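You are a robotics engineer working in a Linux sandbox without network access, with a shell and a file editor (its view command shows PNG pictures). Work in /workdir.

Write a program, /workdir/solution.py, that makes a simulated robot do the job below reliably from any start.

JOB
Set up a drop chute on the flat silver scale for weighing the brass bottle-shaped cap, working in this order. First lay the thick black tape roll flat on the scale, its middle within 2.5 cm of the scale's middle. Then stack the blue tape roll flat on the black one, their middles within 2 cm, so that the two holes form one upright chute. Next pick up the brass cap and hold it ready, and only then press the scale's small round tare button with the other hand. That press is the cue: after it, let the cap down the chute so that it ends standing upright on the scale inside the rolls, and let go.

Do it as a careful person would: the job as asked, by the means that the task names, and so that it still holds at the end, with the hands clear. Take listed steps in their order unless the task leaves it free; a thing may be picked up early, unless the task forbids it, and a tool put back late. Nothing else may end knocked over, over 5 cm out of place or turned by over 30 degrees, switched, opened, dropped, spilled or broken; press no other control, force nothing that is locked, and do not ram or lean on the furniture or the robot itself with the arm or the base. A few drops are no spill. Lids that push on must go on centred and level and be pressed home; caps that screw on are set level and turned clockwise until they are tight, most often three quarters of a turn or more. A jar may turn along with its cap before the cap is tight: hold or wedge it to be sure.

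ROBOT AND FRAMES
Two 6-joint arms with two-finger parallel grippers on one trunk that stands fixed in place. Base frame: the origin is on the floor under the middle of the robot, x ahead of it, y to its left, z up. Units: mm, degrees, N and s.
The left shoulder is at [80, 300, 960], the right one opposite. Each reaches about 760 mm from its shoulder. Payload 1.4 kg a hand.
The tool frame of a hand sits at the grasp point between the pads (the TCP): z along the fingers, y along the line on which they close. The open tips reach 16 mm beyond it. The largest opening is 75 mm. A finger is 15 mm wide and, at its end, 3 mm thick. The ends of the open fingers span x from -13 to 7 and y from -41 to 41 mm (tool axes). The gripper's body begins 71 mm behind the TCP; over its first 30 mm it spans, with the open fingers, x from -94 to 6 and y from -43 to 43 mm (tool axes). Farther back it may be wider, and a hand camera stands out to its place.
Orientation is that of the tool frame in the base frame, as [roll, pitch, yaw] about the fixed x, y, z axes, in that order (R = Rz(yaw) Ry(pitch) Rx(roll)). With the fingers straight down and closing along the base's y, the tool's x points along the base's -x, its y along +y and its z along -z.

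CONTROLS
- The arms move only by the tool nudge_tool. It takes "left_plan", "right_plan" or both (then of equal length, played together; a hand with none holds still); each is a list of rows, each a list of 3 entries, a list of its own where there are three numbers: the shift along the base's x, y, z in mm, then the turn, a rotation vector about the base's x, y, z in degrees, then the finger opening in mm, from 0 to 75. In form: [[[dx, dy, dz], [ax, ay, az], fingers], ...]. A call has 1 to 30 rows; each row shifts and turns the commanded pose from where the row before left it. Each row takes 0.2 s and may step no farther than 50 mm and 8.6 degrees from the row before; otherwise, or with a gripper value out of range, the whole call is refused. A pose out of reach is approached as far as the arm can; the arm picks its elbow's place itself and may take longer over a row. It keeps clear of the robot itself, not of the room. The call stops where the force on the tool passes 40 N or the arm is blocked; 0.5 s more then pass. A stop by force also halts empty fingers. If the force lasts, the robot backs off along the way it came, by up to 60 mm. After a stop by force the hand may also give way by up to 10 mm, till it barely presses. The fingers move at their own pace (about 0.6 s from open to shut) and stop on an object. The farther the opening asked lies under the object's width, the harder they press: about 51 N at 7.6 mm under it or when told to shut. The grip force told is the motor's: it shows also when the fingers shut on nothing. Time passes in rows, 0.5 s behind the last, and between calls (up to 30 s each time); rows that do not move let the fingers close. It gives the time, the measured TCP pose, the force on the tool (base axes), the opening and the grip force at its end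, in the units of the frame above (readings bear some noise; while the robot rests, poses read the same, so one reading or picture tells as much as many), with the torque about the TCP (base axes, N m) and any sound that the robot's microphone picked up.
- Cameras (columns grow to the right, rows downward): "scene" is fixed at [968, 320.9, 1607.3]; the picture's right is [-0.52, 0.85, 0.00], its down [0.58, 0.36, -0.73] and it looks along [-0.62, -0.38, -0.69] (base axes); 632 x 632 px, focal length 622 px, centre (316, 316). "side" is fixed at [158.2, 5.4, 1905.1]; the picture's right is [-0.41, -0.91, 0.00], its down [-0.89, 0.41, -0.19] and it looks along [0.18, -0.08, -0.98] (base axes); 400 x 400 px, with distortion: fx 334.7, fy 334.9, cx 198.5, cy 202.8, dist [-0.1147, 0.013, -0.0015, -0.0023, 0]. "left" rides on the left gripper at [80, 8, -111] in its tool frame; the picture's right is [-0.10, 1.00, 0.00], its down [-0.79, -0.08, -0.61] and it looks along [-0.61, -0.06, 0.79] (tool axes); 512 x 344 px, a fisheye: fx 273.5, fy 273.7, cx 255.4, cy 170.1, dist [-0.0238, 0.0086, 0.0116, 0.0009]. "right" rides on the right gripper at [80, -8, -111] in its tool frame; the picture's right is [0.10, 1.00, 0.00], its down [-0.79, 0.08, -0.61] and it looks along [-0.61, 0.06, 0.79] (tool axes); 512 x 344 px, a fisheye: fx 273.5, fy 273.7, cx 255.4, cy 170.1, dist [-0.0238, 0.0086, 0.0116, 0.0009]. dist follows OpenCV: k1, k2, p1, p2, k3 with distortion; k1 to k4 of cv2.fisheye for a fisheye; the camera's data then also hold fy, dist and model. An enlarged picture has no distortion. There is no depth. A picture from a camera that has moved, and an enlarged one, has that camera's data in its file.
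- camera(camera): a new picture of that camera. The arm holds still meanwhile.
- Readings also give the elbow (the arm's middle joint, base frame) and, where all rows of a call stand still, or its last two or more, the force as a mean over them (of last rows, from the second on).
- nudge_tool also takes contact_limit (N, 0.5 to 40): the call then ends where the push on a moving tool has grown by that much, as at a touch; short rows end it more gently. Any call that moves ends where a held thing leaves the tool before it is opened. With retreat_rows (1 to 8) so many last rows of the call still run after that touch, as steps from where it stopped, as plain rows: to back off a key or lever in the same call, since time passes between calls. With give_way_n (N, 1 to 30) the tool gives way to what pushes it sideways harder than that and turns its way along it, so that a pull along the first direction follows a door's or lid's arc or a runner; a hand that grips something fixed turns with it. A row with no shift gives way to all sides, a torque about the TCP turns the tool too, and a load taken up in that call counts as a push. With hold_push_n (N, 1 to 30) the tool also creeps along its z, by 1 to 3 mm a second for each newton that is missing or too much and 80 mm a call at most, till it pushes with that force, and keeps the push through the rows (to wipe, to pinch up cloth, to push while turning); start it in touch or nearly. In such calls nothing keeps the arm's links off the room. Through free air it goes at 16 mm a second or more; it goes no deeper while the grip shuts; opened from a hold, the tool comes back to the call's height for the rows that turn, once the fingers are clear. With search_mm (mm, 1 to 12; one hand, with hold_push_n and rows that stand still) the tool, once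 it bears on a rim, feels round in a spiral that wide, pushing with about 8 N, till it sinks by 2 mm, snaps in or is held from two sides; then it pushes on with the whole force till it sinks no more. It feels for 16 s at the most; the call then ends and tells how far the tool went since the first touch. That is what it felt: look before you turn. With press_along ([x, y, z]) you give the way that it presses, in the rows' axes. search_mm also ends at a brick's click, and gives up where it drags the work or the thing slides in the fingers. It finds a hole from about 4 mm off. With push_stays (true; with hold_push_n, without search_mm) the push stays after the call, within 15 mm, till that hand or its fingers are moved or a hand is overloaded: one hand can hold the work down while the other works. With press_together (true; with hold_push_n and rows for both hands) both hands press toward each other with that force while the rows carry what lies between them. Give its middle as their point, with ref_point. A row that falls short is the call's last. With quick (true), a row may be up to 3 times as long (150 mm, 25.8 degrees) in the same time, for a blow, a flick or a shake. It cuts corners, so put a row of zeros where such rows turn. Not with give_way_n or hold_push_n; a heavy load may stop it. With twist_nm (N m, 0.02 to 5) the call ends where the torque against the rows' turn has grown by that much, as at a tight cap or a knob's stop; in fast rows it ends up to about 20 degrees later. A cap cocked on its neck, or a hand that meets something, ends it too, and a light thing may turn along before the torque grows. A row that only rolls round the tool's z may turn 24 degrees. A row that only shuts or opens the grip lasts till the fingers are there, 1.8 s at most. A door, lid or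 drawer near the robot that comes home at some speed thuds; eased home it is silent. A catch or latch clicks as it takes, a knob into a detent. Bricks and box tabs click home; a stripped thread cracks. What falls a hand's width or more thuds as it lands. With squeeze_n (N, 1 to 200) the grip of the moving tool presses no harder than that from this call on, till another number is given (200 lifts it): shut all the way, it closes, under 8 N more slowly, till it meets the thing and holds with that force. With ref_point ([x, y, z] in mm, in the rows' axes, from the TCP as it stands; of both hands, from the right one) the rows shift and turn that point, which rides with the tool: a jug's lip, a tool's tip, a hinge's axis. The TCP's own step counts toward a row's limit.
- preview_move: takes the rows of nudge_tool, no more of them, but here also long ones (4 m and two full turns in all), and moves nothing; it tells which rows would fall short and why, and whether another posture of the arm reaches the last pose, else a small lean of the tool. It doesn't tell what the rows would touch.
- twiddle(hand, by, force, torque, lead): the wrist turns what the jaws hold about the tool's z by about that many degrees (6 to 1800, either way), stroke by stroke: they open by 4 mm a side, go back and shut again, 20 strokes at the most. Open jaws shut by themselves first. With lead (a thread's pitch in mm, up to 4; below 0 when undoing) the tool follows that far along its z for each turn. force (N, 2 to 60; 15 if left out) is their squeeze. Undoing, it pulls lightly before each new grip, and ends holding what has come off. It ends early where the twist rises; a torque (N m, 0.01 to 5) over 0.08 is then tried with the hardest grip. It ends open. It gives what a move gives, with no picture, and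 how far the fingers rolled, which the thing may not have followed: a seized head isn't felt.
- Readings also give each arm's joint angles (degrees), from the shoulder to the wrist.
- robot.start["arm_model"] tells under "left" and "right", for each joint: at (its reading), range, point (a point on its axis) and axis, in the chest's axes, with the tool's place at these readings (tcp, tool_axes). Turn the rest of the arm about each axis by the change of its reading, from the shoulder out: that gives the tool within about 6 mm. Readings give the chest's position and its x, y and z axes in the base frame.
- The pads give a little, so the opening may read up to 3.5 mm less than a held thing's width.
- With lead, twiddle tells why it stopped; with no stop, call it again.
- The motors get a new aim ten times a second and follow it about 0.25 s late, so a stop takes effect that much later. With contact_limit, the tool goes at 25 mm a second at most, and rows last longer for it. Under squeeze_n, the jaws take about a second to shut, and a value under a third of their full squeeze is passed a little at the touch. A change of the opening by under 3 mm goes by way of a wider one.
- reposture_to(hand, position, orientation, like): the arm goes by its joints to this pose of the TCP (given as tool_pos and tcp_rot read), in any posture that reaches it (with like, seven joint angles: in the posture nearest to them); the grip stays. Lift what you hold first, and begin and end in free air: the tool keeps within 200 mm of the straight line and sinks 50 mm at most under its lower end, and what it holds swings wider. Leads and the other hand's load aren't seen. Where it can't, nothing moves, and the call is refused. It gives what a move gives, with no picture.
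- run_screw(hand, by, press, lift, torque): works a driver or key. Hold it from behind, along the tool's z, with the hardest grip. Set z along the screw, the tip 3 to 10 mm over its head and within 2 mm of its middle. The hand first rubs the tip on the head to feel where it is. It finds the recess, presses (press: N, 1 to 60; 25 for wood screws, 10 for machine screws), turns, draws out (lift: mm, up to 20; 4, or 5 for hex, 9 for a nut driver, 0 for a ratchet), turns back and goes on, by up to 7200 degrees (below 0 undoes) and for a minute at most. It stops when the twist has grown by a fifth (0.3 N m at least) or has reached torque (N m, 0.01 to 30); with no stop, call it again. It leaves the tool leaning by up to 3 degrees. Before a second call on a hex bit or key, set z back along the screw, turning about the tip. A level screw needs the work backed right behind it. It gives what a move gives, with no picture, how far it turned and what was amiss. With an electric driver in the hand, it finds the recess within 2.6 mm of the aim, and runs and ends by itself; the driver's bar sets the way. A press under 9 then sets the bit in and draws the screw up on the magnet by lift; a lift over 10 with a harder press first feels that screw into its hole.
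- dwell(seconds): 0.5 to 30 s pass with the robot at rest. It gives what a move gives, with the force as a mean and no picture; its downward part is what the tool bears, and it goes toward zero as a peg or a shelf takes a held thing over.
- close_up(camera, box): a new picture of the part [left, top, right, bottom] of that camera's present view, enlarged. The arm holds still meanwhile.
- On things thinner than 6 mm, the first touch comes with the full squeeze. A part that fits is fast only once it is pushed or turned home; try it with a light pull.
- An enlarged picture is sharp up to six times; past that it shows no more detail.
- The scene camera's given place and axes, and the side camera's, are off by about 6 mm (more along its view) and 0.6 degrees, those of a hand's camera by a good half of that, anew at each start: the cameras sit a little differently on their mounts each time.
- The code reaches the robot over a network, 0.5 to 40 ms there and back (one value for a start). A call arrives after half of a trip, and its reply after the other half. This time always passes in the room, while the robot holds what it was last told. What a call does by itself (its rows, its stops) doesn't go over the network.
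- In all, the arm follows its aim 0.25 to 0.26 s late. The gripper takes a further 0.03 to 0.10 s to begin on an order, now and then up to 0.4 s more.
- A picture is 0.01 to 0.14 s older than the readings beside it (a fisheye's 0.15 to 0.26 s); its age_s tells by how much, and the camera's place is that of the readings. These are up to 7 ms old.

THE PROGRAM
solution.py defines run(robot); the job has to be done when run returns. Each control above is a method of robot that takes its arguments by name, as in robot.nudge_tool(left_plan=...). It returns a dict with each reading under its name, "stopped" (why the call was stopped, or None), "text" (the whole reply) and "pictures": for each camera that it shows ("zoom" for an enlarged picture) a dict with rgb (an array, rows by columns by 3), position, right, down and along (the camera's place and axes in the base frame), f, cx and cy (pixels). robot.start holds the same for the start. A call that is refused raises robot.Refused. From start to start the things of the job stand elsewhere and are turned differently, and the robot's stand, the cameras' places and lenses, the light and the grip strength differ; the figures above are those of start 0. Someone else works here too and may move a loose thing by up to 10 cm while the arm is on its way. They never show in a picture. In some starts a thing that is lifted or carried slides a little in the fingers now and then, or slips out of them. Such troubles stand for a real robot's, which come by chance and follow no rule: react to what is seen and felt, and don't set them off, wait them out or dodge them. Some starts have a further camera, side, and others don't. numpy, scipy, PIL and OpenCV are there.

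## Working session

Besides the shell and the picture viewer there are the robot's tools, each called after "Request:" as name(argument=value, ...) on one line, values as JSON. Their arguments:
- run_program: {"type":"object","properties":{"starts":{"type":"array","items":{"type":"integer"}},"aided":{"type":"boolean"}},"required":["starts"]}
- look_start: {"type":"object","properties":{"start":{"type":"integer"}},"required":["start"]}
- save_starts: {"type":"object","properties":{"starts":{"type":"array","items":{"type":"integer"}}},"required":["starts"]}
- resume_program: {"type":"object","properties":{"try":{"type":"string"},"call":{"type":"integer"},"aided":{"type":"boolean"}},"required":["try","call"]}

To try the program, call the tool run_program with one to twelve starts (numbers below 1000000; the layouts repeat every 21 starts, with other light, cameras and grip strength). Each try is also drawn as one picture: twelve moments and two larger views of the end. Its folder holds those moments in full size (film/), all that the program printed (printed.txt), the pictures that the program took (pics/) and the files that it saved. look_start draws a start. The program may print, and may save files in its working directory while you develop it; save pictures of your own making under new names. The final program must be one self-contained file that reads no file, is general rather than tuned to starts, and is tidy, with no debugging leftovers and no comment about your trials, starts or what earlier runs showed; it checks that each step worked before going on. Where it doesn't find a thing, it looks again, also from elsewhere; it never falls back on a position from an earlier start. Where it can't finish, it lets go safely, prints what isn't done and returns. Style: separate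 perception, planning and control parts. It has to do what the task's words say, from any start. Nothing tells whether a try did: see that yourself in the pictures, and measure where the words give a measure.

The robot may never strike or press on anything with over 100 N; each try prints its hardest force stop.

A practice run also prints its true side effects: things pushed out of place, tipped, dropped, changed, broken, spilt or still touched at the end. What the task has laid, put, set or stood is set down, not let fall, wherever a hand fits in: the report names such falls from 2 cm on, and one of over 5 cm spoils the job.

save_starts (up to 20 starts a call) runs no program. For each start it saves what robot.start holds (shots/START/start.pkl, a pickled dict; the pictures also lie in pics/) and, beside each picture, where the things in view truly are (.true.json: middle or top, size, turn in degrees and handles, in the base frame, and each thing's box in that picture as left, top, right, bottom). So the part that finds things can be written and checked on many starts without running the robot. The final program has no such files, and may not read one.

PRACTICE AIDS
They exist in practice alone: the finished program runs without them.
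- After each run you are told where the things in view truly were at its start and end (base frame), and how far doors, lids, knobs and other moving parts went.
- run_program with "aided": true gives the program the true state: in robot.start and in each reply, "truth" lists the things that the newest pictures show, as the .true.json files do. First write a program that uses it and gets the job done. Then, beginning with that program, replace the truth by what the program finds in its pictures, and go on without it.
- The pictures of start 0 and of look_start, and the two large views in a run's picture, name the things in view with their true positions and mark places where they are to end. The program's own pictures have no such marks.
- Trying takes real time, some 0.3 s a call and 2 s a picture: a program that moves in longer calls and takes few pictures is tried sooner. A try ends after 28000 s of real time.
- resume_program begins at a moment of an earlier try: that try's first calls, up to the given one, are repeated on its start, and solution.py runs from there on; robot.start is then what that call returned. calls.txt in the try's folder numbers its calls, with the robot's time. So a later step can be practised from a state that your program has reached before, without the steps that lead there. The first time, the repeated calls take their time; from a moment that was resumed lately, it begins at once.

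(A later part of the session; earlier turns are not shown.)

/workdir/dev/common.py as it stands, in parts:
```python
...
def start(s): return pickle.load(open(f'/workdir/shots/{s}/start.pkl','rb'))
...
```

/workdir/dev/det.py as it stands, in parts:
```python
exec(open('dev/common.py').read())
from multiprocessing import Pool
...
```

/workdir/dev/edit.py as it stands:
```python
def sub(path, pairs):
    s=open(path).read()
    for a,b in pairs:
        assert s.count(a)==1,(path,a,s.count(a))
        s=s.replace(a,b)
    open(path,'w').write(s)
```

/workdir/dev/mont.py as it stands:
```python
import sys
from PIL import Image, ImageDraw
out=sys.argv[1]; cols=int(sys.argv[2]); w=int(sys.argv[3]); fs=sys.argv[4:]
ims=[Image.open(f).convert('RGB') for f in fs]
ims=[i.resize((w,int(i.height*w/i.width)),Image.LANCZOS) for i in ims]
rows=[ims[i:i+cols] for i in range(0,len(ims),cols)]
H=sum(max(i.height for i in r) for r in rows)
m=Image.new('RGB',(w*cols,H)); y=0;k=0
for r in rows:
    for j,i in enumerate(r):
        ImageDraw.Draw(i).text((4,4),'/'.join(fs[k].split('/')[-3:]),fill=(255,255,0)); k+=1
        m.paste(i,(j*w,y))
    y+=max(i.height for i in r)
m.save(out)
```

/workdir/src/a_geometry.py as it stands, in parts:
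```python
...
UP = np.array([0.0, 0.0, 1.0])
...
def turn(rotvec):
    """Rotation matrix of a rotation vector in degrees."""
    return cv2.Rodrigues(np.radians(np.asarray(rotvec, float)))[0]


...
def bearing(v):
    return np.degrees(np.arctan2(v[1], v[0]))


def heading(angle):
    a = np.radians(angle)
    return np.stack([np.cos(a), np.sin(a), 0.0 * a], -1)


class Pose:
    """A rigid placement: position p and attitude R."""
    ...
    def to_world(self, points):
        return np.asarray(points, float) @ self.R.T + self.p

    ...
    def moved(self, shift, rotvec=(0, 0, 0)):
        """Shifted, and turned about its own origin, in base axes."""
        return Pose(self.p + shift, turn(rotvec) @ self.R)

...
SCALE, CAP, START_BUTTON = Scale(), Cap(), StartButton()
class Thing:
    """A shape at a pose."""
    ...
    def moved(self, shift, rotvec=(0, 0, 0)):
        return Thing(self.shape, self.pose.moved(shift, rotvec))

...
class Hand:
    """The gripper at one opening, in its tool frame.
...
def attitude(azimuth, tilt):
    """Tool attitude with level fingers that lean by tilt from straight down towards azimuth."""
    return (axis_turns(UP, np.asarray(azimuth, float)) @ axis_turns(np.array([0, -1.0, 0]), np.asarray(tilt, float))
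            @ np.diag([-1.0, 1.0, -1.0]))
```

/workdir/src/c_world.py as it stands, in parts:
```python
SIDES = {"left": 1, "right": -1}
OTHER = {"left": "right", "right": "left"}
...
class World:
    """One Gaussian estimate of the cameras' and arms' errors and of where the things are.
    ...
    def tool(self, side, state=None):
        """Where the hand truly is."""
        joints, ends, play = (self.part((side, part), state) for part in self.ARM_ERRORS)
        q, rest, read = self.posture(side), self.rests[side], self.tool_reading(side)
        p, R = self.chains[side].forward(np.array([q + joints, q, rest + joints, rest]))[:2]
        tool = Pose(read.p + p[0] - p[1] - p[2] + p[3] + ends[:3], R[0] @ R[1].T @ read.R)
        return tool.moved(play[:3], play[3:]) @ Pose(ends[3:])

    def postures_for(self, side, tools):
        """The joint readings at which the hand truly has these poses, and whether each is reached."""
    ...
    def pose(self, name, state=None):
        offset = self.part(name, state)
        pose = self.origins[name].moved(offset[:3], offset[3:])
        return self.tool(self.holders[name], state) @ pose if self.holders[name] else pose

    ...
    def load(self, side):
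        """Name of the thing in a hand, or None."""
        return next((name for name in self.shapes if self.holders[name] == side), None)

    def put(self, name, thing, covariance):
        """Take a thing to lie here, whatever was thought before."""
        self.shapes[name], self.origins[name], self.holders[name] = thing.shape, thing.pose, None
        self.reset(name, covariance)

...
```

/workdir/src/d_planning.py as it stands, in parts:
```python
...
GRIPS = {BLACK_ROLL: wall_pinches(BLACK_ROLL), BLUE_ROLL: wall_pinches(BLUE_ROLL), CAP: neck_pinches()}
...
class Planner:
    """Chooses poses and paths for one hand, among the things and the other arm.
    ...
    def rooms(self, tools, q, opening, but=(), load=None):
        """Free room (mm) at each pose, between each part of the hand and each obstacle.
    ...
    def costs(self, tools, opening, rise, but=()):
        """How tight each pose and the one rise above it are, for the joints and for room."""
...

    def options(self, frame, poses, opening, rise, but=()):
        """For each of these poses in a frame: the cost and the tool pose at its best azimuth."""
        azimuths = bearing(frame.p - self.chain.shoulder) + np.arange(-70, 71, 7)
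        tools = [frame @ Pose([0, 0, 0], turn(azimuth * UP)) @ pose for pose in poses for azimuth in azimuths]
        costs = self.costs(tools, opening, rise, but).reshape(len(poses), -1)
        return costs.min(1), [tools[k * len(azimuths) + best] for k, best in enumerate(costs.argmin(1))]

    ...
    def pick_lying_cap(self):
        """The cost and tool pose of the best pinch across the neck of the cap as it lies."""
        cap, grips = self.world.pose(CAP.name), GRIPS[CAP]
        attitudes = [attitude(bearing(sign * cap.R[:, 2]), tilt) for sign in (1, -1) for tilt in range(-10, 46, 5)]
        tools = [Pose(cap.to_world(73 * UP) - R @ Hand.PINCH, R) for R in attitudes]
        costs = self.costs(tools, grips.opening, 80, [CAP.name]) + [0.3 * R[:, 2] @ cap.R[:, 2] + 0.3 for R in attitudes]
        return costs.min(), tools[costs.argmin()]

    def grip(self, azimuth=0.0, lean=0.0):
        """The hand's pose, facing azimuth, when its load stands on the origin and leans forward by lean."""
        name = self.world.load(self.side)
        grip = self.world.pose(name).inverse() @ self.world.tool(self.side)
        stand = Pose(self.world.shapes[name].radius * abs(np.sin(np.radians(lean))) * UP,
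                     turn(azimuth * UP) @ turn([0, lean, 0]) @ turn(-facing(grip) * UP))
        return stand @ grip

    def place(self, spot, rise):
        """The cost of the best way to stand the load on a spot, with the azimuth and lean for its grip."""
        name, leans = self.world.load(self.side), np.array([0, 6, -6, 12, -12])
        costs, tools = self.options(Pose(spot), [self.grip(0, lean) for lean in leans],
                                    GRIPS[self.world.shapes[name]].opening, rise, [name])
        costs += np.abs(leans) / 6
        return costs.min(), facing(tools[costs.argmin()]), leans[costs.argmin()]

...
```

```bash
cd /workdir && for s in 2 4 5 6; do echo "### $s"; sed -n '/== take_hold/,$p' runs/017_start$s/log.txt | awk '/w 0.0 1[0-9]/{p=1} p' | cut -c1-165 | grep -v "^ *File\|^    " | head -70; done
```

```text
### 2
 31 t64 l 3 cmd [0.0 0.0 0.0] lag [0.2 0.1 -0.2] F [-0 0 2] w 0.0 14.0  
 32 t66 l 8 cmd [-0.2 0.0 35.0] lag [-6.2 1.6 -23.5] F [-7 0 -4] w 0.0 14.0  
 33 t68 l 7 cmd [-0.1 0.0 23.4] lag [3.5 -0.5 5.6] F [-2 0 -1] w 0.0 0.0  
 33 !! pick brass cap KeyError('brass cap')
Traceback (most recent call last):
KeyError: 'brass cap'

### 4
 31 t55 l 3 cmd [0.0 0.0 0.0] lag [0.0 0.0 -0.1] F [-0 -0 2] w 0.0 13.9  
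 32 t57 l 8 cmd [-0.4 0.1 35.0] lag [-8.0 3.6 -29.6] F [-4 2 -4] w 0.0 13.9  
 33 t59 l 8 cmd [-0.3 0.1 29.5] lag [1.5 -0.3 -2.9] F [-3 1 -5] w 0.0 13.9  
 34 LOOK scene   b1:0.87 b2:0.84 blu:0.98 bla:1.00 bra:0.94e[3 -1 1]lean4/5 sca:1.00 
 36 LOOK left   b1:0.91 b2:0.98 bra:0.98e[3 -1 0]lean4/5 corr [-0.2 -0.5 -0.8 0.1 0.2 -0.0]
 37 t63 l 8 cmd [-0.7 0.3 71.4] lag [3.2 -2.1 18.1] F [-3 1 -2] w 0 39.9  {'heard': 'thud'}
 37 !! DROP brass cap ['travel'] 5 29
 38 t65 l 4 cmd [0.0 0.0 0.0] lag [0.6 0.4 3.1] F [-4 3 -3] w 0.0 0.0  
 38 == clear_hands
 39 t69 l 19 cmd [-321.9 247.2 -22.8] lag [2.7 -2.3 4.4] F [2 -1 1] w 0.0 0.0  
 40 t71 l 3 cmd [0.0 0.0 0.0] lag [-0.3 0.4 -0.1] F [2 0 4] w 40.0 39.9  
 40 == survey
 41 LOOK scene   b1:0.87 b2:0.84 blu:1.00 bla:1.00 sca:1.00 
 47 == find_again brass cap
 48 -- find  brass cap True 8.5s
 48 == stand_up
 48 -- pick_lying_cap left cost 0.87 at [587 123 928] az -35 tilt 40 roll 0 0.0s
 48 -- pick_lying_cap right cost inf at [595 118 931] az 145 tilt 10 roll 0 0.0s
 48 == take_hold left brass cap
 49 t82 l 19 cmd [295.2 -234.2 -102.8] lag [-2.1 1.7 1.4] F [-6 2 -2] w 40.0 39.9  
 50 LOOK scene   b1:0.88 b2:0.84 blu:0.99 bla:1.00 sca:1.00 bra:0.82 
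 52 LOOK left   b1:0.94 b2:0.95 blu:0.72 sca:0.69 bra:0.83>[-3 1 -2] corr [1.2 0.5 0.9 0.3 -0.0 0.3]
 53 t86 l 8 cmd [-1.9 -1.2 -20.3] lag [2.5 -0.7 4.9] F [1 -1 2] w 40.0 39.9  
 54 t88 l 7 cmd [-2.3 0.6 -12.6] lag [-1.4 -0.1 -11.7] F [4 -0 0] w 40.0 39.9  
 55 LOOK scene   b1:0.87 b2:0.84 blu:0.98 bla:1.00 sca:1.00 bra:0.91 
 57 LOOK left   b1:0.95 b2:0.90 blu:0.79 sca:0.68 bra:0.88 corr [0.2 0.5 -0.8 0.1 -0.0 0.1]
 58 t92 l 8 cmd [2.1 -0.6 -12.3] lag [0.1 0.2 0.4] F [2 -1 1] w 40.0 39.9  
 59 t94 l 6 cmd [0.0 -0.2 -6.4] lag [1.0 -0.1 -0.6] F [6 -2 1] w 40.0 39.9  
 61 LOOK left   b1:0.98 b2:0.95 blu:0.55 sca:0.80 bra:0.87 corr [0.1 -0.1 -0.4 0.0 0.1 0.0]
 62 t98 l 3 cmd [0.0 0.0 0.0] lag [1.1 -0.6 0.6] F [5 -0 1] w 0.0 14.5 {'squeeze_n': 6} 
 63 t101 l 12 cmd [-1.0 0.3 80.0] lag [-6.1 1.7 -5.1] F [-7 3 -6] w 0.0 14.5  
 64 t103 l 3 cmd [0.0 0.0 0.0] lag [-0.1 0.6 -0.5] F [-7 2 -6] w 0.0 13.9 {'squeeze_n': 200} 
 66 -- sight_swung  left True 0.3s
 66 == put_aside left
 66 -- place left [0.0 -20.6 0.0] 0.1s
 66 -- place left [0.0 -22.0 0.0] 0.1s
 66 -- place left [0.0 -27.9 0.0] 0.1s
 66 -- place left [0.0 -12.8 0.0] 0.1s
 66 -- place left [0.0 -15.2 0.0] 0.1s
 66 -- place left [0.0 -17.1 0.0] 0.1s
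 66 -- place left [0.0 -22.4 0.0] 0.1s
 66 -- place left [0.0 -18.8 0.0] 0.1s
 66 == set_down left
 66 -- place left [0.0 -17.1 0.0] 0.1s
 67 t107 l 11 cmd [-3.0 15.3 21.2] lag [-1.8 -0.0 -13.7] F [2 -0 -3] w 0.0 13.9  
 68 t109 l 6 cmd [-0.2 0.1 13.5] lag [0.7 -0.4 1.0] F [-2 1 -4] w 0.0 13.9  
 69 LOOK scene   b1:0.87 b2:0.84 blu:0.99 bla:1.00 sca:1.00 bra:0.96e[2 -0 1]lean2/3 
 71 LOOK left   b1:0.92 b2:1.00 sca:0.66 bra:0.96e[1 -0 0]lean2/3 corr [-0.6 0.2 -0.7 -0.0 0.1 -0.1]
 72 t113 l 7 cmd [2.9 -0.1 -6.6] lag [-0.4 -0.3 0.8] F [5 -2 0] w 0.0 13.9  
 73 t114 l 7 cmd [0.5 0.2 -12.7] lag [-1.0 0.0 -0.8] F [6 -2 -0] w 0.0 13.9  
 74 t116 l 5 cmd [1.1 -0.0 -6.0] lag [-0.3 0.3 1.8] F [5 -1 1] w 0.0 13.9  
 76 LOOK left   b1:0.94 b2:1.00 bra:0.94e[2 2 0]lean1/2 corr [-0.0 -0.7 -0.3 -0.1 0.1 -0.3]
 77 t119 l 5 cmd [0.4 0.1 -7.0] lag [-1.0 0.0 2.3] F [2 1 -1] w 0.0 13.9  
 78 t120 l 4 cmd [1.0 0.1 -3.4] lag [-0.4 -0.7 3.6] F [-2 0 -2] w 0.0 13.9  
 79 t122 l 4 cmd [0.4 0.7 -3.6] lag [-0.0 -0.4 2.1] F [3 -0 -1] w 0.0 13.9  
 80 t124 l 7 cmd [0.1 0.3 -8.1] lag [1.4 -0.5 3.6] F [1 1 -0] w 0.0 13.9  
 81 t125 l 3 cmd [-3.2 1.0 -6.8] lag [2.8 -0.8 4.0] F [-1 0 -1] w 0.0 13.9  
 82 t126 l 3 cmd [-3.2 1.0 -6.7] lag [3.3 -0.4 6.5] F [-1 0 2] w 0.0 13.9  
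 83 t128 l 3 cmd [0.0 0.0 0.0] lag [0.0 -0.2 -0.1] F [0 0 1] w 40.0 39.9  
 84 t130 l 10 cmd [-0.5 0.2 50.0] lag [1.8 0.1 0.2] F [-6 1 -3] w 40.0 39.9  
 85 LOOK scene   b1:0.87 b2:0.84 blu:0.99 bla:1.00 sca:1.00 bra:0.87 
 87 LOOK left   b1:0.94 b2:1.00 sca:0.67 bra:0.84 corr [-0.1 -1.2 0.9 -0.1 -0.0 -0.0]
 88 t136 l 18 cmd [-291.2 219.3 44.8] lag [1.8 0.9 -1.9] F [2 -1 2] w 40.0 39.9  
 88 == clear_hands
 88 == survey
 89 LOOK scene   b1:0.86 b2:0.84 blu:0.99 bla:1.00 sca:1.00 bra:0.89 
### 5
 31 t58 l 3 cmd [0.0 0.0 0.0] lag [0.3 0.4 0.0] F [-3 1 -0] w 0.0 13.8  
 32 t60 l 8 cmd [-0.8 0.2 35.0] lag [-8.2 2.3 -27.4] F [-8 1 -4] w 0.0 13.8  
 33 t62 l 8 cmd [-0.6 0.2 27.6] lag [2.0 -0.1 2.4] F [-7 1 -5] w 0.0 13.8  
 34 LOOK scene   b1:0.92 blu:0.99e[9 -2 1]lean0/0 bra:-e[9 1 0]lean4/4 sca:0.99e[9 -1 -1]lean0/0 
 36 LOOK left   b1:0.98 bra:0.93e[8 -1 0]lean4/4 corr [-0.3 -0.4 -0.5 0.0 0.2 -0.1]
 37 t66 l 8 cmd [-53.9 67.1 10.3] lag [7.5 -2.3 13.6] F [4 -1 1] w 0 40.0  
 37 !! DROP brass cap ['travel'] 5 28
 38 t67 l 4 cmd [0.0 0.0 0.0] lag [-0.2 0.2 -2.4] F [4 -1 2] w 0.0 0.0  
 38 == clear_hands
 39 t72 l 19 cmd [-356.9 168.2 42.8] lag [1.7 1.8 6.4] F [2 -0 1] w 0.0 0.0  
 40 t73 l 3 cmd [0.0 0.0 0.0] lag [-0.3 -0.1 -0.1] F [1 -0 1] w 40.0 40.0  
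 40 == survey
 41 LOOK scene   b1:0.92 blu:0.99e[9 -2 1]lean0/0 bla:0.98e[10 -1 0]lean0/0 sca:0.98e[9 -1 -1]lean0/0 
 47 == find_again brass cap
 49 -- find  brass cap True 18.9s
 49 == stand_up
 49 -- pick_lying_cap left cost 0.35 at [553 198 925] az -11 tilt 25 roll 0 0.1s
 49 -- pick_lying_cap right cost inf at [555 197 926] az -11 tilt 10 roll 0 0.0s
 49 == take_hold left brass cap
 50 t90 l 18 cmd [261.0 -158.2 -106.4] lag [-1.8 0.5 2.9] F [-7 2 -2] w 40.0 40.0  
 51 LOOK scene   b1:0.92 blu:0.99e[9 -2 1]lean0/0 sca:0.99e[9 -1 -1]lean0/0 bra:0.86e[10 -1 -2]lean91/90 
 53 LOOK left   b1:0.97 b2:1.00 sca:0.79e[9 -1 -1]lean0/0 bra:0.63e[9 -1 -2]lean90/90 corr [2.2 1.7 1.3 -0.2 0.0 0.2]
 54 t94 l 8 cmd [-0.9 -2.0 -20.6] lag [-0.5 0.5 -4.4] F [3 0 2] w 40.0 40.0  
 55 t96 l 7 cmd [1.0 -0.5 -8.2] lag [-0.2 -0.3 -3.5] F [6 1 2] w 40.0 40.0  
 56 LOOK scene   b1:0.92 blu:0.99e[9 -2 1]lean0/0 sca:0.99e[9 -1 -1]lean0/0 bra:0.92e[9 -1 -2]lean90/90 
 58 LOOK left   b1:0.96 b2:0.97 bla:0.00e[-24 -50 0]lean0/0 bra:0.55e[9 -1 -2]lean90/90 corr [0.4 0.5 -0.2 -0.1 0.1 -0.0]
 59 t100 l 8 cmd [0.1 -0.2 -14.8] lag [1.1 -0.2 -0.4] F [7 -1 2] w 40.0 40.0  
 60 t101 l 5 cmd [-0.9 0.2 -7.1] lag [2.2 -0.3 4.1] F [4 -1 0] w 40.0 40.0  
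 61 t103 l 5 cmd [-2.2 0.4 -5.3] lag [3.2 -0.5 2.7] F [3 -1 2] w 40.0 40.0  
 62 t104 l 5 cmd [-3.1 0.5 -2.7] lag [2.7 -0.8 2.5] F [4 -1 2] w 40.0 40.0  
 63 t106 l 5 cmd [-2.7 0.8 -2.5] lag [0.7 -0.2 2.2] F [1 1 1] w 40.0 40.0  
 64 t107 l 4 cmd [-0.7 0.2 -2.2] lag [0.5 0.5 2.2] F [0 -1 1] w 40.0 40.0  
 65 t108 l 4 cmd [-0.5 -0.5 -2.2] lag [0.4 0.1 2.1] F [2 0 3] w 40.0 40.0  
 66 t110 l 4 cmd [-0.4 -0.1 -2.1] lag [0.3 -0.5 1.6] F [-5 0 0] w 40.0 40.0  
 68 LOOK left   b1:0.95 b2:0.93 sca:0.66e[8 -1 -1]lean0/0 bra:0.00e[8 -1 -2]lean90/90 corr [0.3 -0.2 0.6 0.0 -0.0 0.0]
 69 t113 l 4 cmd [-0.9 0.7 -2.1] lag [0.5 -0.2 0.7] F [-3 0 0] w 40.0 40.0  
 70 t116 l 3 cmd [0.0 0.0 0.0] lag [-1.8 0.4 -1.9] F [-5 1 1] w 0.0 14.7 {'squeeze_n': 6} 
 71 t119 l 13 cmd [-1.1 0.2 80.0] lag [-14.1 2.0 -17.6] F [-6 2 -5] w 0.0 14.4  
 72 t121 l 9 cmd [-0.3 0.1 18.1] lag [0.5 -0.3 0.5] F [-5 2 -5] w 0.0 14.4  
 73 t122 l 3 cmd [0.0 0.0 0.0] lag [0.7 -0.4 -3.9] F [1 0 -1] w 0.0 14.1 {'squeeze_n': 200} 
 75 -- sight_swung  left True 0.2s
 75 == put_aside left
 75 -- place left [inf -85.7 0.0] 0.0s
 75 -- place left [inf -85.8 0.0] 0.0s
 75 -- place left [inf -85.9 0.0] 0.0s
 75 -- place left [inf -88.8 0.0] 0.0s
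 75 -- place left [inf -85.9 0.0] 0.0s
 75 == set_down left
 75 -- place left [inf -85.7 0.0] 0.0s
 75 !! set_down left Setback('there is no room to set the brass cap down as it is held')
 75 !! put_aside left Setback('there is no room to set the brass cap down as it is held')
 75 !! stand_up Setback('there is no room to set the brass cap down as it is held')
 75 == clear_hands
 76 t126 l 7 cmd [-0.1 0.0 6.7] lag [-0.0 0.4 4.0] F [-4 1 -4] w 0.0 14.1  
 77 LOOK scene   b1:0.92 blu:0.99e[8 -2 1]lean0/0 sca:0.99e[8 -1 -1]lean0/0 bra:0.96e[8 -1 1]lean29/27 
 79 LOOK left   b1:0.93 b2:0.98 sca:0.84e[8 -1 -1]lean0/0 bra:0.94e[8 -1 1]lean29/27 corr [0.5 -0.0 -0.6 -0.0 -0.0 0.0]
 79 == put_aside left
 79 -- place left [inf -85.7 0.0] 0.0s
 79 -- place left [inf -85.8 0.0] 0.0s
 79 -- place left [inf -85.9 0.0] 0.0s
 79 -- place left [inf -88.8 0.0] 0.0s
 79 -- place left [inf -85.9 0.0] 0.0s
 79 == set_down left
 79 -- place left [inf -85.7 0.0] 0.0s
 79 !! set_down left Setback('there is no room to set the brass cap down as it is held')
 79 !! put_aside left Setback('there is no room to set the brass cap down as it is held')
 79 !! clear_hands Setback('there is no room to set the brass cap down as it is held')
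 79 == clear_hands
 80 LOOK scene   b1:0.92 blu:0.99e[8 -2 1]lean0/0 sca:0.99e[8 -1 -1]lean0/0 bra:0.98e[8 -1 1]lean29/27 
 82 LOOK left   b1:0.94 b2:0.98 sca:0.82e[8 -1 -1]lean0/0 bra:0.91e[8 -1 1]lean29/27 corr [0.1 0.0 -0.0 0.0 -0.0 0.0]
### 6
 28 t56 l 3 cmd [0.0 0.0 0.0] lag [1.9 0.4 2.4] F [5 1 1] w 0.0 14.1  
 29 t58 l 8 cmd [-0.2 -0.0 35.0] lag [-9.0 -2.2 -9.5] F [-4 -3 -5] w 0.0 13.9  
 30 t60 l 6 cmd [-0.0 -0.0 9.3] lag [-0.1 0.0 2.3] F [-7 -1 -5] w 0.0 13.9  
 31 LOOK scene   b1:0.96 b2:0.95 blu:0.98 bla:1.00 bra:0.96e[-3 4 -0]lean2/3 sca:0.87 
 33 LOOK left   b1:1.00 bra:0.97e[-2 3 0]lean2/3 corr [-0.0 0.2 0.3 0.0 0.1 -0.0]
 34 t64 l 11 cmd [-11.2 -3.2 66.0] lag [7.8 2.6 5.7] F [7 2 4] w 0 39.8  {'heard': 'thud'}
 34 !! DROP brass cap ['travel'] 8 28
 35 t66 l 4 cmd [0.0 0.0 0.0] lag [0.0 -0.4 0.0] F [6 1 3] w 0.0 0.0  
 35 == clear_hands
 36 t70 l 17 cmd [-286.4 -78.6 -7.4] lag [2.2 2.6 8.0] F [2 -1 2] w 0.0 0.0  
 37 t71 l 3 cmd [0.0 0.0 0.0] lag [-0.3 -0.2 0.2] F [2 0 2] w 40.0 40.0  
 37 == survey
 38 LOOK scene   b1:0.96 b2:0.96 blu:0.98 bla:0.99 sca:0.88 
 44 == find_again brass cap
 45 -- find  brass cap True 11.0s
 45 == stand_up
 45 -- pick_lying_cap left cost 0.27 at [490 378 924] az 22 tilt 40 roll 0 0.1s
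 45 -- pick_lying_cap right cost inf at [495 380 926] az 22 tilt 10 roll 0 0.0s
 45 == take_hold left brass cap
 46 t82 l 14 cmd [198.1 14.9 -112.9] lag [-6.7 -2.9 -1.5] F [-5 0 -1] w 40.0 40.0  
 47 LOOK scene   b1:0.96 b2:0.96 blu:0.98 bla:0.99 sca:0.87 bra:0.93e[-3 4 -2]lean92/90 
 49 LOOK left   b1:0.98 bla:0.99 bra:0.87 corr [-0.1 1.0 0.2 -0.1 -0.2 -0.0]
 50 t86 l 8 cmd [7.3 2.4 -17.7] lag [4.1 0.6 5.3] F [-1 1 1] w 40.0 40.0  
 51 t88 l 6 cmd [-3.9 -0.7 -11.5] lag [0.3 -0.3 -0.4] F [-0 0 2] w 40.0 40.0  
 52 t89 l 5 cmd [-0.3 0.3 -5.0] lag [0.4 0.1 -1.0] F [-1 0 0] w 40.0 40.0  
 53 LOOK scene   b1:0.98 b2:0.96 blu:0.99 bla:1.00 sca:0.86 bra:0.99 
 55 LOOK left   b1:0.92 bla:0.99 bra:0.91 corr [0.1 -0.1 0.1 -0.1 -0.0 -0.0]
 56 t93 l 7 cmd [-0.6 0.1 -15.2] lag [0.0 -0.4 1.6] F [-0 1 2] w 40.0 40.0  
 57 t94 l 6 cmd [-0.0 0.5 -8.4] lag [0.2 -0.2 0.5] F [-0 0 2] w 40.0 40.0  
 58 t96 l 4 cmd [-0.2 0.2 -3.0] lag [-0.2 -0.1 -0.5] F [-0 0 1] w 40.0 40.0  
 60 LOOK left   b1:0.93 bla:0.97 bra:0.71 corr [0.1 0.1 0.1 -0.0 0.0 -0.0]
 61 t101 l 3 cmd [0.0 0.0 0.0] lag [0.7 0.4 -1.6] F [1 0 2] w 0.0 14.7 {'squeeze_n': 6} 
 62 t104 l 11 cmd [0.0 0.0 80.0] lag [-8.2 -1.4 -23.1] F [-0 0 -5] w 0.0 14.6  
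 63 t105 l 7 cmd [0.0 0.0 22.8] lag [-0.2 0.3 0.7] F [-1 -0 -4] w 0.0 14.6  
 64 t106 l 3 cmd [0.0 0.0 0.0] lag [0.0 0.3 0.1] F [1 -1 -4] w 0.0 14.1 {'squeeze_n': 200} 
 66 -- sight_swung  left True 0.3s
 66 == put_aside left
 66 -- place left [0.1 -43.8 0.0] 0.1s
 66 -- place left [0.1 -42.5 0.0] 0.1s
 66 -- place left [0.0 7.9 0.0] 0.1s
 66 -- place left [0.0 9.2 0.0] 0.1s
 66 -- place left [1.0 -41.7 -6.0] 0.0s
 66 -- place left [0.1 5.1 0.0] 0.1s
 66 -- place left [1.0 11.4 -6.0] 0.0s
 66 -- place left [1.0 2.9 -6.0] 0.1s
 66 -- place left [1.0 10.5 -6.0] 0.1s
 66 -- place left [2.0 16.6 -12.0] 0.0s
 66 -- place left [2.1 15.1 -12.0] 0.0s
 66 == set_down left
 66 -- place left [0.1 5.1 0.0] 0.1s
 67 t112 l 17 cmd [33.8 -36.7 16.2] lag [3.2 2.6 13.4] F [-7 -1 -6] w 0.0 14.1  
 68 LOOK scene   b1:0.97 b2:0.96 blu:0.98 bla:1.00 sca:0.86 bra:0.95e[-3 3 0]lean3/1 
 70 LOOK left   b1:0.92 bla:1.00 sca:1.00 bra:0.97e[-3 3 1]lean3/1 corr [1.0 0.5 -0.3 0.1 0.1 0.3]
 71 t116 l 6 cmd [-3.5 -3.9 -13.4] lag [0.6 -0.0 2.0] F [-2 0 -3] w 0.0 14.1  
 72 t118 l 7 cmd [-0.4 0.1 -7.6] lag [0.7 -1.0 -10.1] F [4 2 -1] w 0.0 14.1  
 73 t120 l 9 cmd [-0.6 1.1 -7.7] lag [-1.0 -0.9 -0.3] F [6 1 0] w 0.0 14.1  
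 75 LOOK left   b1:0.98 bla:0.99 sca:1.00 bra:0.91e[-2 4 1]lean0/2 corr [0.4 -0.4 -0.7 -0.0 0.0 -0.1]
 76 t123 l 6 cmd [0.3 1.1 -6.9] lag [0.3 -0.3 -0.1] F [4 0 0] w 0.0 14.1  
 77 t125 l 8 cmd [-0.2 0.3 -6.7] lag [0.0 0.1 2.1] F [5 1 -0] w 0.0 14.1  
 78 t126 l 3 cmd [-1.3 -0.1 -3.2] lag [1.3 -0.3 3.1] F [4 1 -0] w 0.0 14.1  
 79 t128 l 3 cmd [0.0 0.0 0.0] lag [0.2 0.1 0.4] F [4 -0 1] w 40.0 40.2  
 80 t131 l 13 cmd [-0.2 -0.0 50.0] lag [0.8 0.2 11.2] F [-7 1 -3] w 40.0 40.2  
 81 LOOK scene   b1:0.97 b2:0.99 blu:0.98 bla:1.00 sca:0.86 bra:0.76 
 83 LOOK left   b1:0.92 bla:1.00 sca:1.00 bra:0.88 corr [0.4 -0.5 0.8 -0.1 0.2 -0.0]
 84 t136 l 18 cmd [-227.6 20.4 40.2] lag [3.6 1.7 -1.9] F [2 -1 1] w 40.0 40.2  
 84 == clear_hands
 84 == survey
 85 LOOK scene   b1:0.97 b2:0.98 blu:0.98 bla:0.99 sca:0.89 bra:0.90 
```

```bash
cd /workdir && ls runs/017_start5/ runs/017_start5/film | head -60; python dev/mont.py /tmp/m.png 2 700 runs/017_start5/o058_left.jpg runs/017_start5/o068_left.jpg runs/017_start5/o079_left.jpg runs/017_start5/o077_scene.jpg
```

```text
runs/017_start5/:
calls.txt
film
film.png
log.txt
o006_scene.jpg
o006_side.jpg
o010_left.jpg
o014_right.jpg
o015_scene.jpg
o018_scene.jpg
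o020_left.jpg
o024_scene.jpg
o026_left.jpg
o030_left.jpg
o034_scene.jpg
o036_left.jpg
o041_scene.jpg
o051_scene.jpg
o053_left.jpg
o056_scene.jpg
o058_left.jpg
o068_left.jpg
o077_scene.jpg
o079_left.jpg
o080_scene.jpg
o082_left.jpg
pics
printed.txt
snap.pkl
solution.py

runs/017_start5/film:
00_0s.png
01_27s.png
02_37s.png
03_49s.png
04_55s.png
05_67s.png
06_73s.png
07_86s.png
08_96s.png
09_107s.png
10_122s.png
11_129s.png
```

View /tmp/m.png

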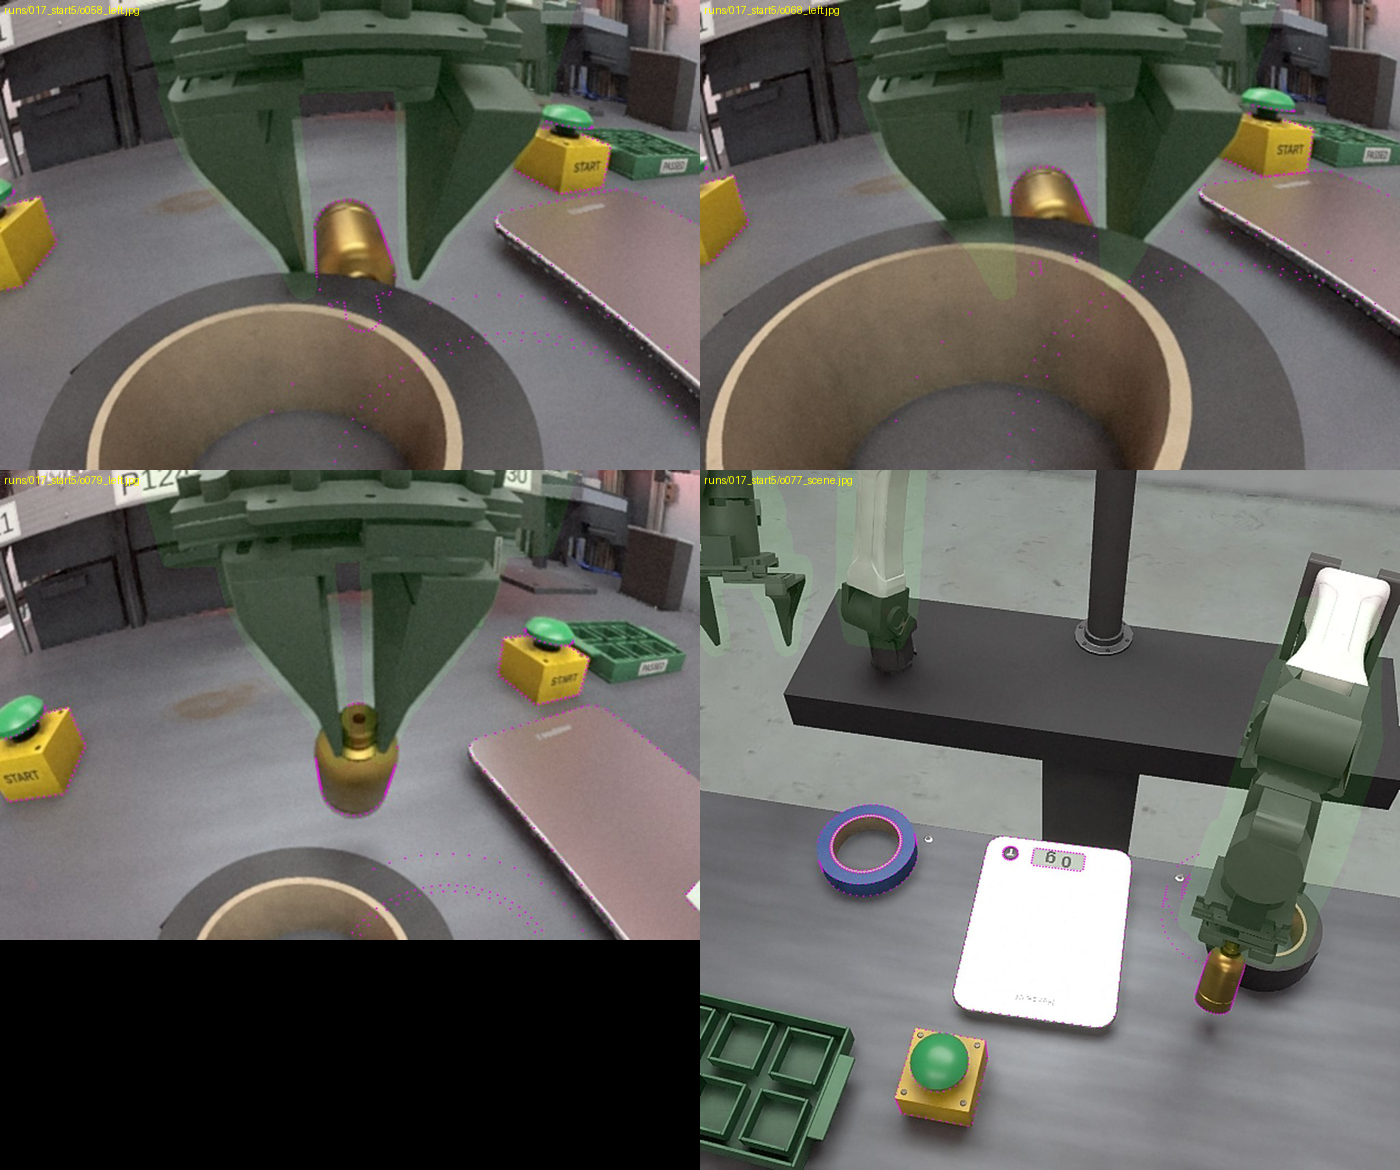

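```bash
cd /workdir && cat > dev/lying.py <<'E'
exec(open('dev/common.py').read())
S=start(4); w=World(S)
rest={s:Pose([290,SIDES[s]*360,1085],attitude(-12*SIDES[s],30)) for s in SIDES}
for y in (255,-255): w.put(f'b{y}',Thing(START_BUTTON,Pose([1685,y,900])),np.eye(6))
def cands(axis,rolls): return [(roll,tilt,turn(roll*axis)@attitude(bearing(sign*axis),tilt)) for sign in (1,-1) for tilt in range(-40,61,10) for roll in rolls]
for rolls in ([0],[0,12,-12,24,-24,36,-36]):
  print(rolls)
  for x in (450,550,650,720,780):
    row=''
    for y in (300,150,0):
      for a in range(0,360,30):
        w.put(CAP.name,Thing(CAP,Pose(np.array([x,y,918.3])-39*heading(a),turn(90*heading(a+90)))),np.eye(6)); cap=w.pose(CAP.name)
        best=np.inf
        for side in SIDES:
            P=Planner(w,side,rest[OTHER[side]]); c=cands(cap.R[:,2],rolls)
            tools=[Pose(cap.to_world(73*UP)-R@Hand.PINCH,R) for _,_,R in c]
            best=min(best,P.costs(tools,40,80,[CAP.name]).min())
        row+='.' if best<.5 else 'o' if best<2 else 'X'
      row+='  '
    print(x,row)
E
python dev/lying.py
```

```text
[0]
450 ...X.....X..  ............  ............  
550 ...X.....X..  ..XX.....X..  ...X.....X..  
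650 ..XXX...XXX.  XXXXX..XXXXX  XXXXX.X.XXXX  
720 XXXXXX.XXXXX  XXXXXXXXXXXX  XXXXXXXXXXXX  
780 XXXXXXXXXXXX  XXXXXXXXXXXX  XXXXXXXXXXXX  
[0, 12, -12, 24, -24, 36, -36]
450 ............  ............  ............  
550 ............  ............  ............  
650 ............  ............  ooo.......oo  
720 XooX.....Xoo  XXXX....XXXX  XXXXoXXXoXXX  
780 XXXXXoXoXXXX  XXXXXXXXXXXX  XXXXXXXXXXXX  
```

```bash
cd /workdir && python - <<'E'
import sys; sys.path.insert(0,'dev')
from edit import sub
sub('src/d_planning.py', [
('''        cap, grips = self.world.pose(CAP.name), GRIPS[CAP]
        attitudes = [attitude(bearing(sign * cap.R[:, 2]), tilt) for sign in (1, -1) for tilt in range(-10, 46, 5)]
        tools = [Pose(cap.to_world(73 * UP) - R @ Hand.PINCH, R) for R in attitudes]
        costs = self.costs(tools, grips.opening, 80, [CAP.name]) + [0.3 * R[:, 2] @ cap.R[:, 2] + 0.3 for R in attitudes]
        return costs.min(), tools[costs.argmin()]
''','''        cap = self.world.pose(CAP.name)
        neck, axis = cap.to_world(73 * UP), cap.R[:, 2]
        attitudes = [turn(roll * axis) @ attitude(bearing(sign * axis), tilt)
                     for sign in (1, -1) for tilt in range(-40, 57, 4) for roll in range(-40, 41, 8)]
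        tools = [Pose(neck - R @ Hand.PINCH, R) for R in attitudes]
        costs = self.costs(tools, GRIPS[CAP].opening, 60, [CAP.name])
        costs += [0.2 * (1 + R[:, 2] @ axis) + 2 * R[2, 1] ** 2 for R in attitudes]
        return costs.min(), tools[costs.argmin()]

    def dangle(self):
        """A pose near the present one from which a loosely held cap hangs as it is best set down."""
        here = self.world.tool(self.side).p
        inward = heading(bearing(self.chain.shoulder - here))
        poses = [Pose(here + way * inward, attitude(bearing(-inward), 45)) for way in range(0, 200, 20)]
        costs = self.costs([pose.moved(-70 * UP) for pose in poses], CAP.NECK * 2, 70, [CAP.name])
        return poses[(costs + 0.05 * np.arange(len(poses))).argmin()]
'''),
('''    def place(self, spot, rise):
        """The cost of the best way to stand the load on a spot, with the azimuth and lean for its grip."""
        name, leans = self.world.load(self.side), np.array([0, 6, -6, 12, -12])
''','''    def place(self, spot, rise, most_lean):
        """The cost of the best way to stand the load on a spot, with the azimuth and lean for its grip."""
        name, leans = self.world.load(self.side), np.arange(-most_lean, most_lean + 1, 6)
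'''),
('''    def options(self''','''    def is_free(self, tool, opening, but=()):
        """Whether the hand still fits at a pose that was chosen earlier."""
        return self.rooms([tool], self.world.postures_for(self.side, [tool])[0], opening, but).min() > 0

    def options(self''')])
E
sed -n '/^class Job/,/def lost/p' src/f_job.py | head -5
```

```text
class Job:
    """Looks how things stand, does the first step that is still open, and so on until none is left."""
    MOST_SETBACKS = 14
    OVER_CHUTE = BLACK_ROLL.height + BLUE_ROLL.height + 16
    # Where a hand looks from, and waits: x, y (mirrored for the right hand), z, azimuth and tilt.
```

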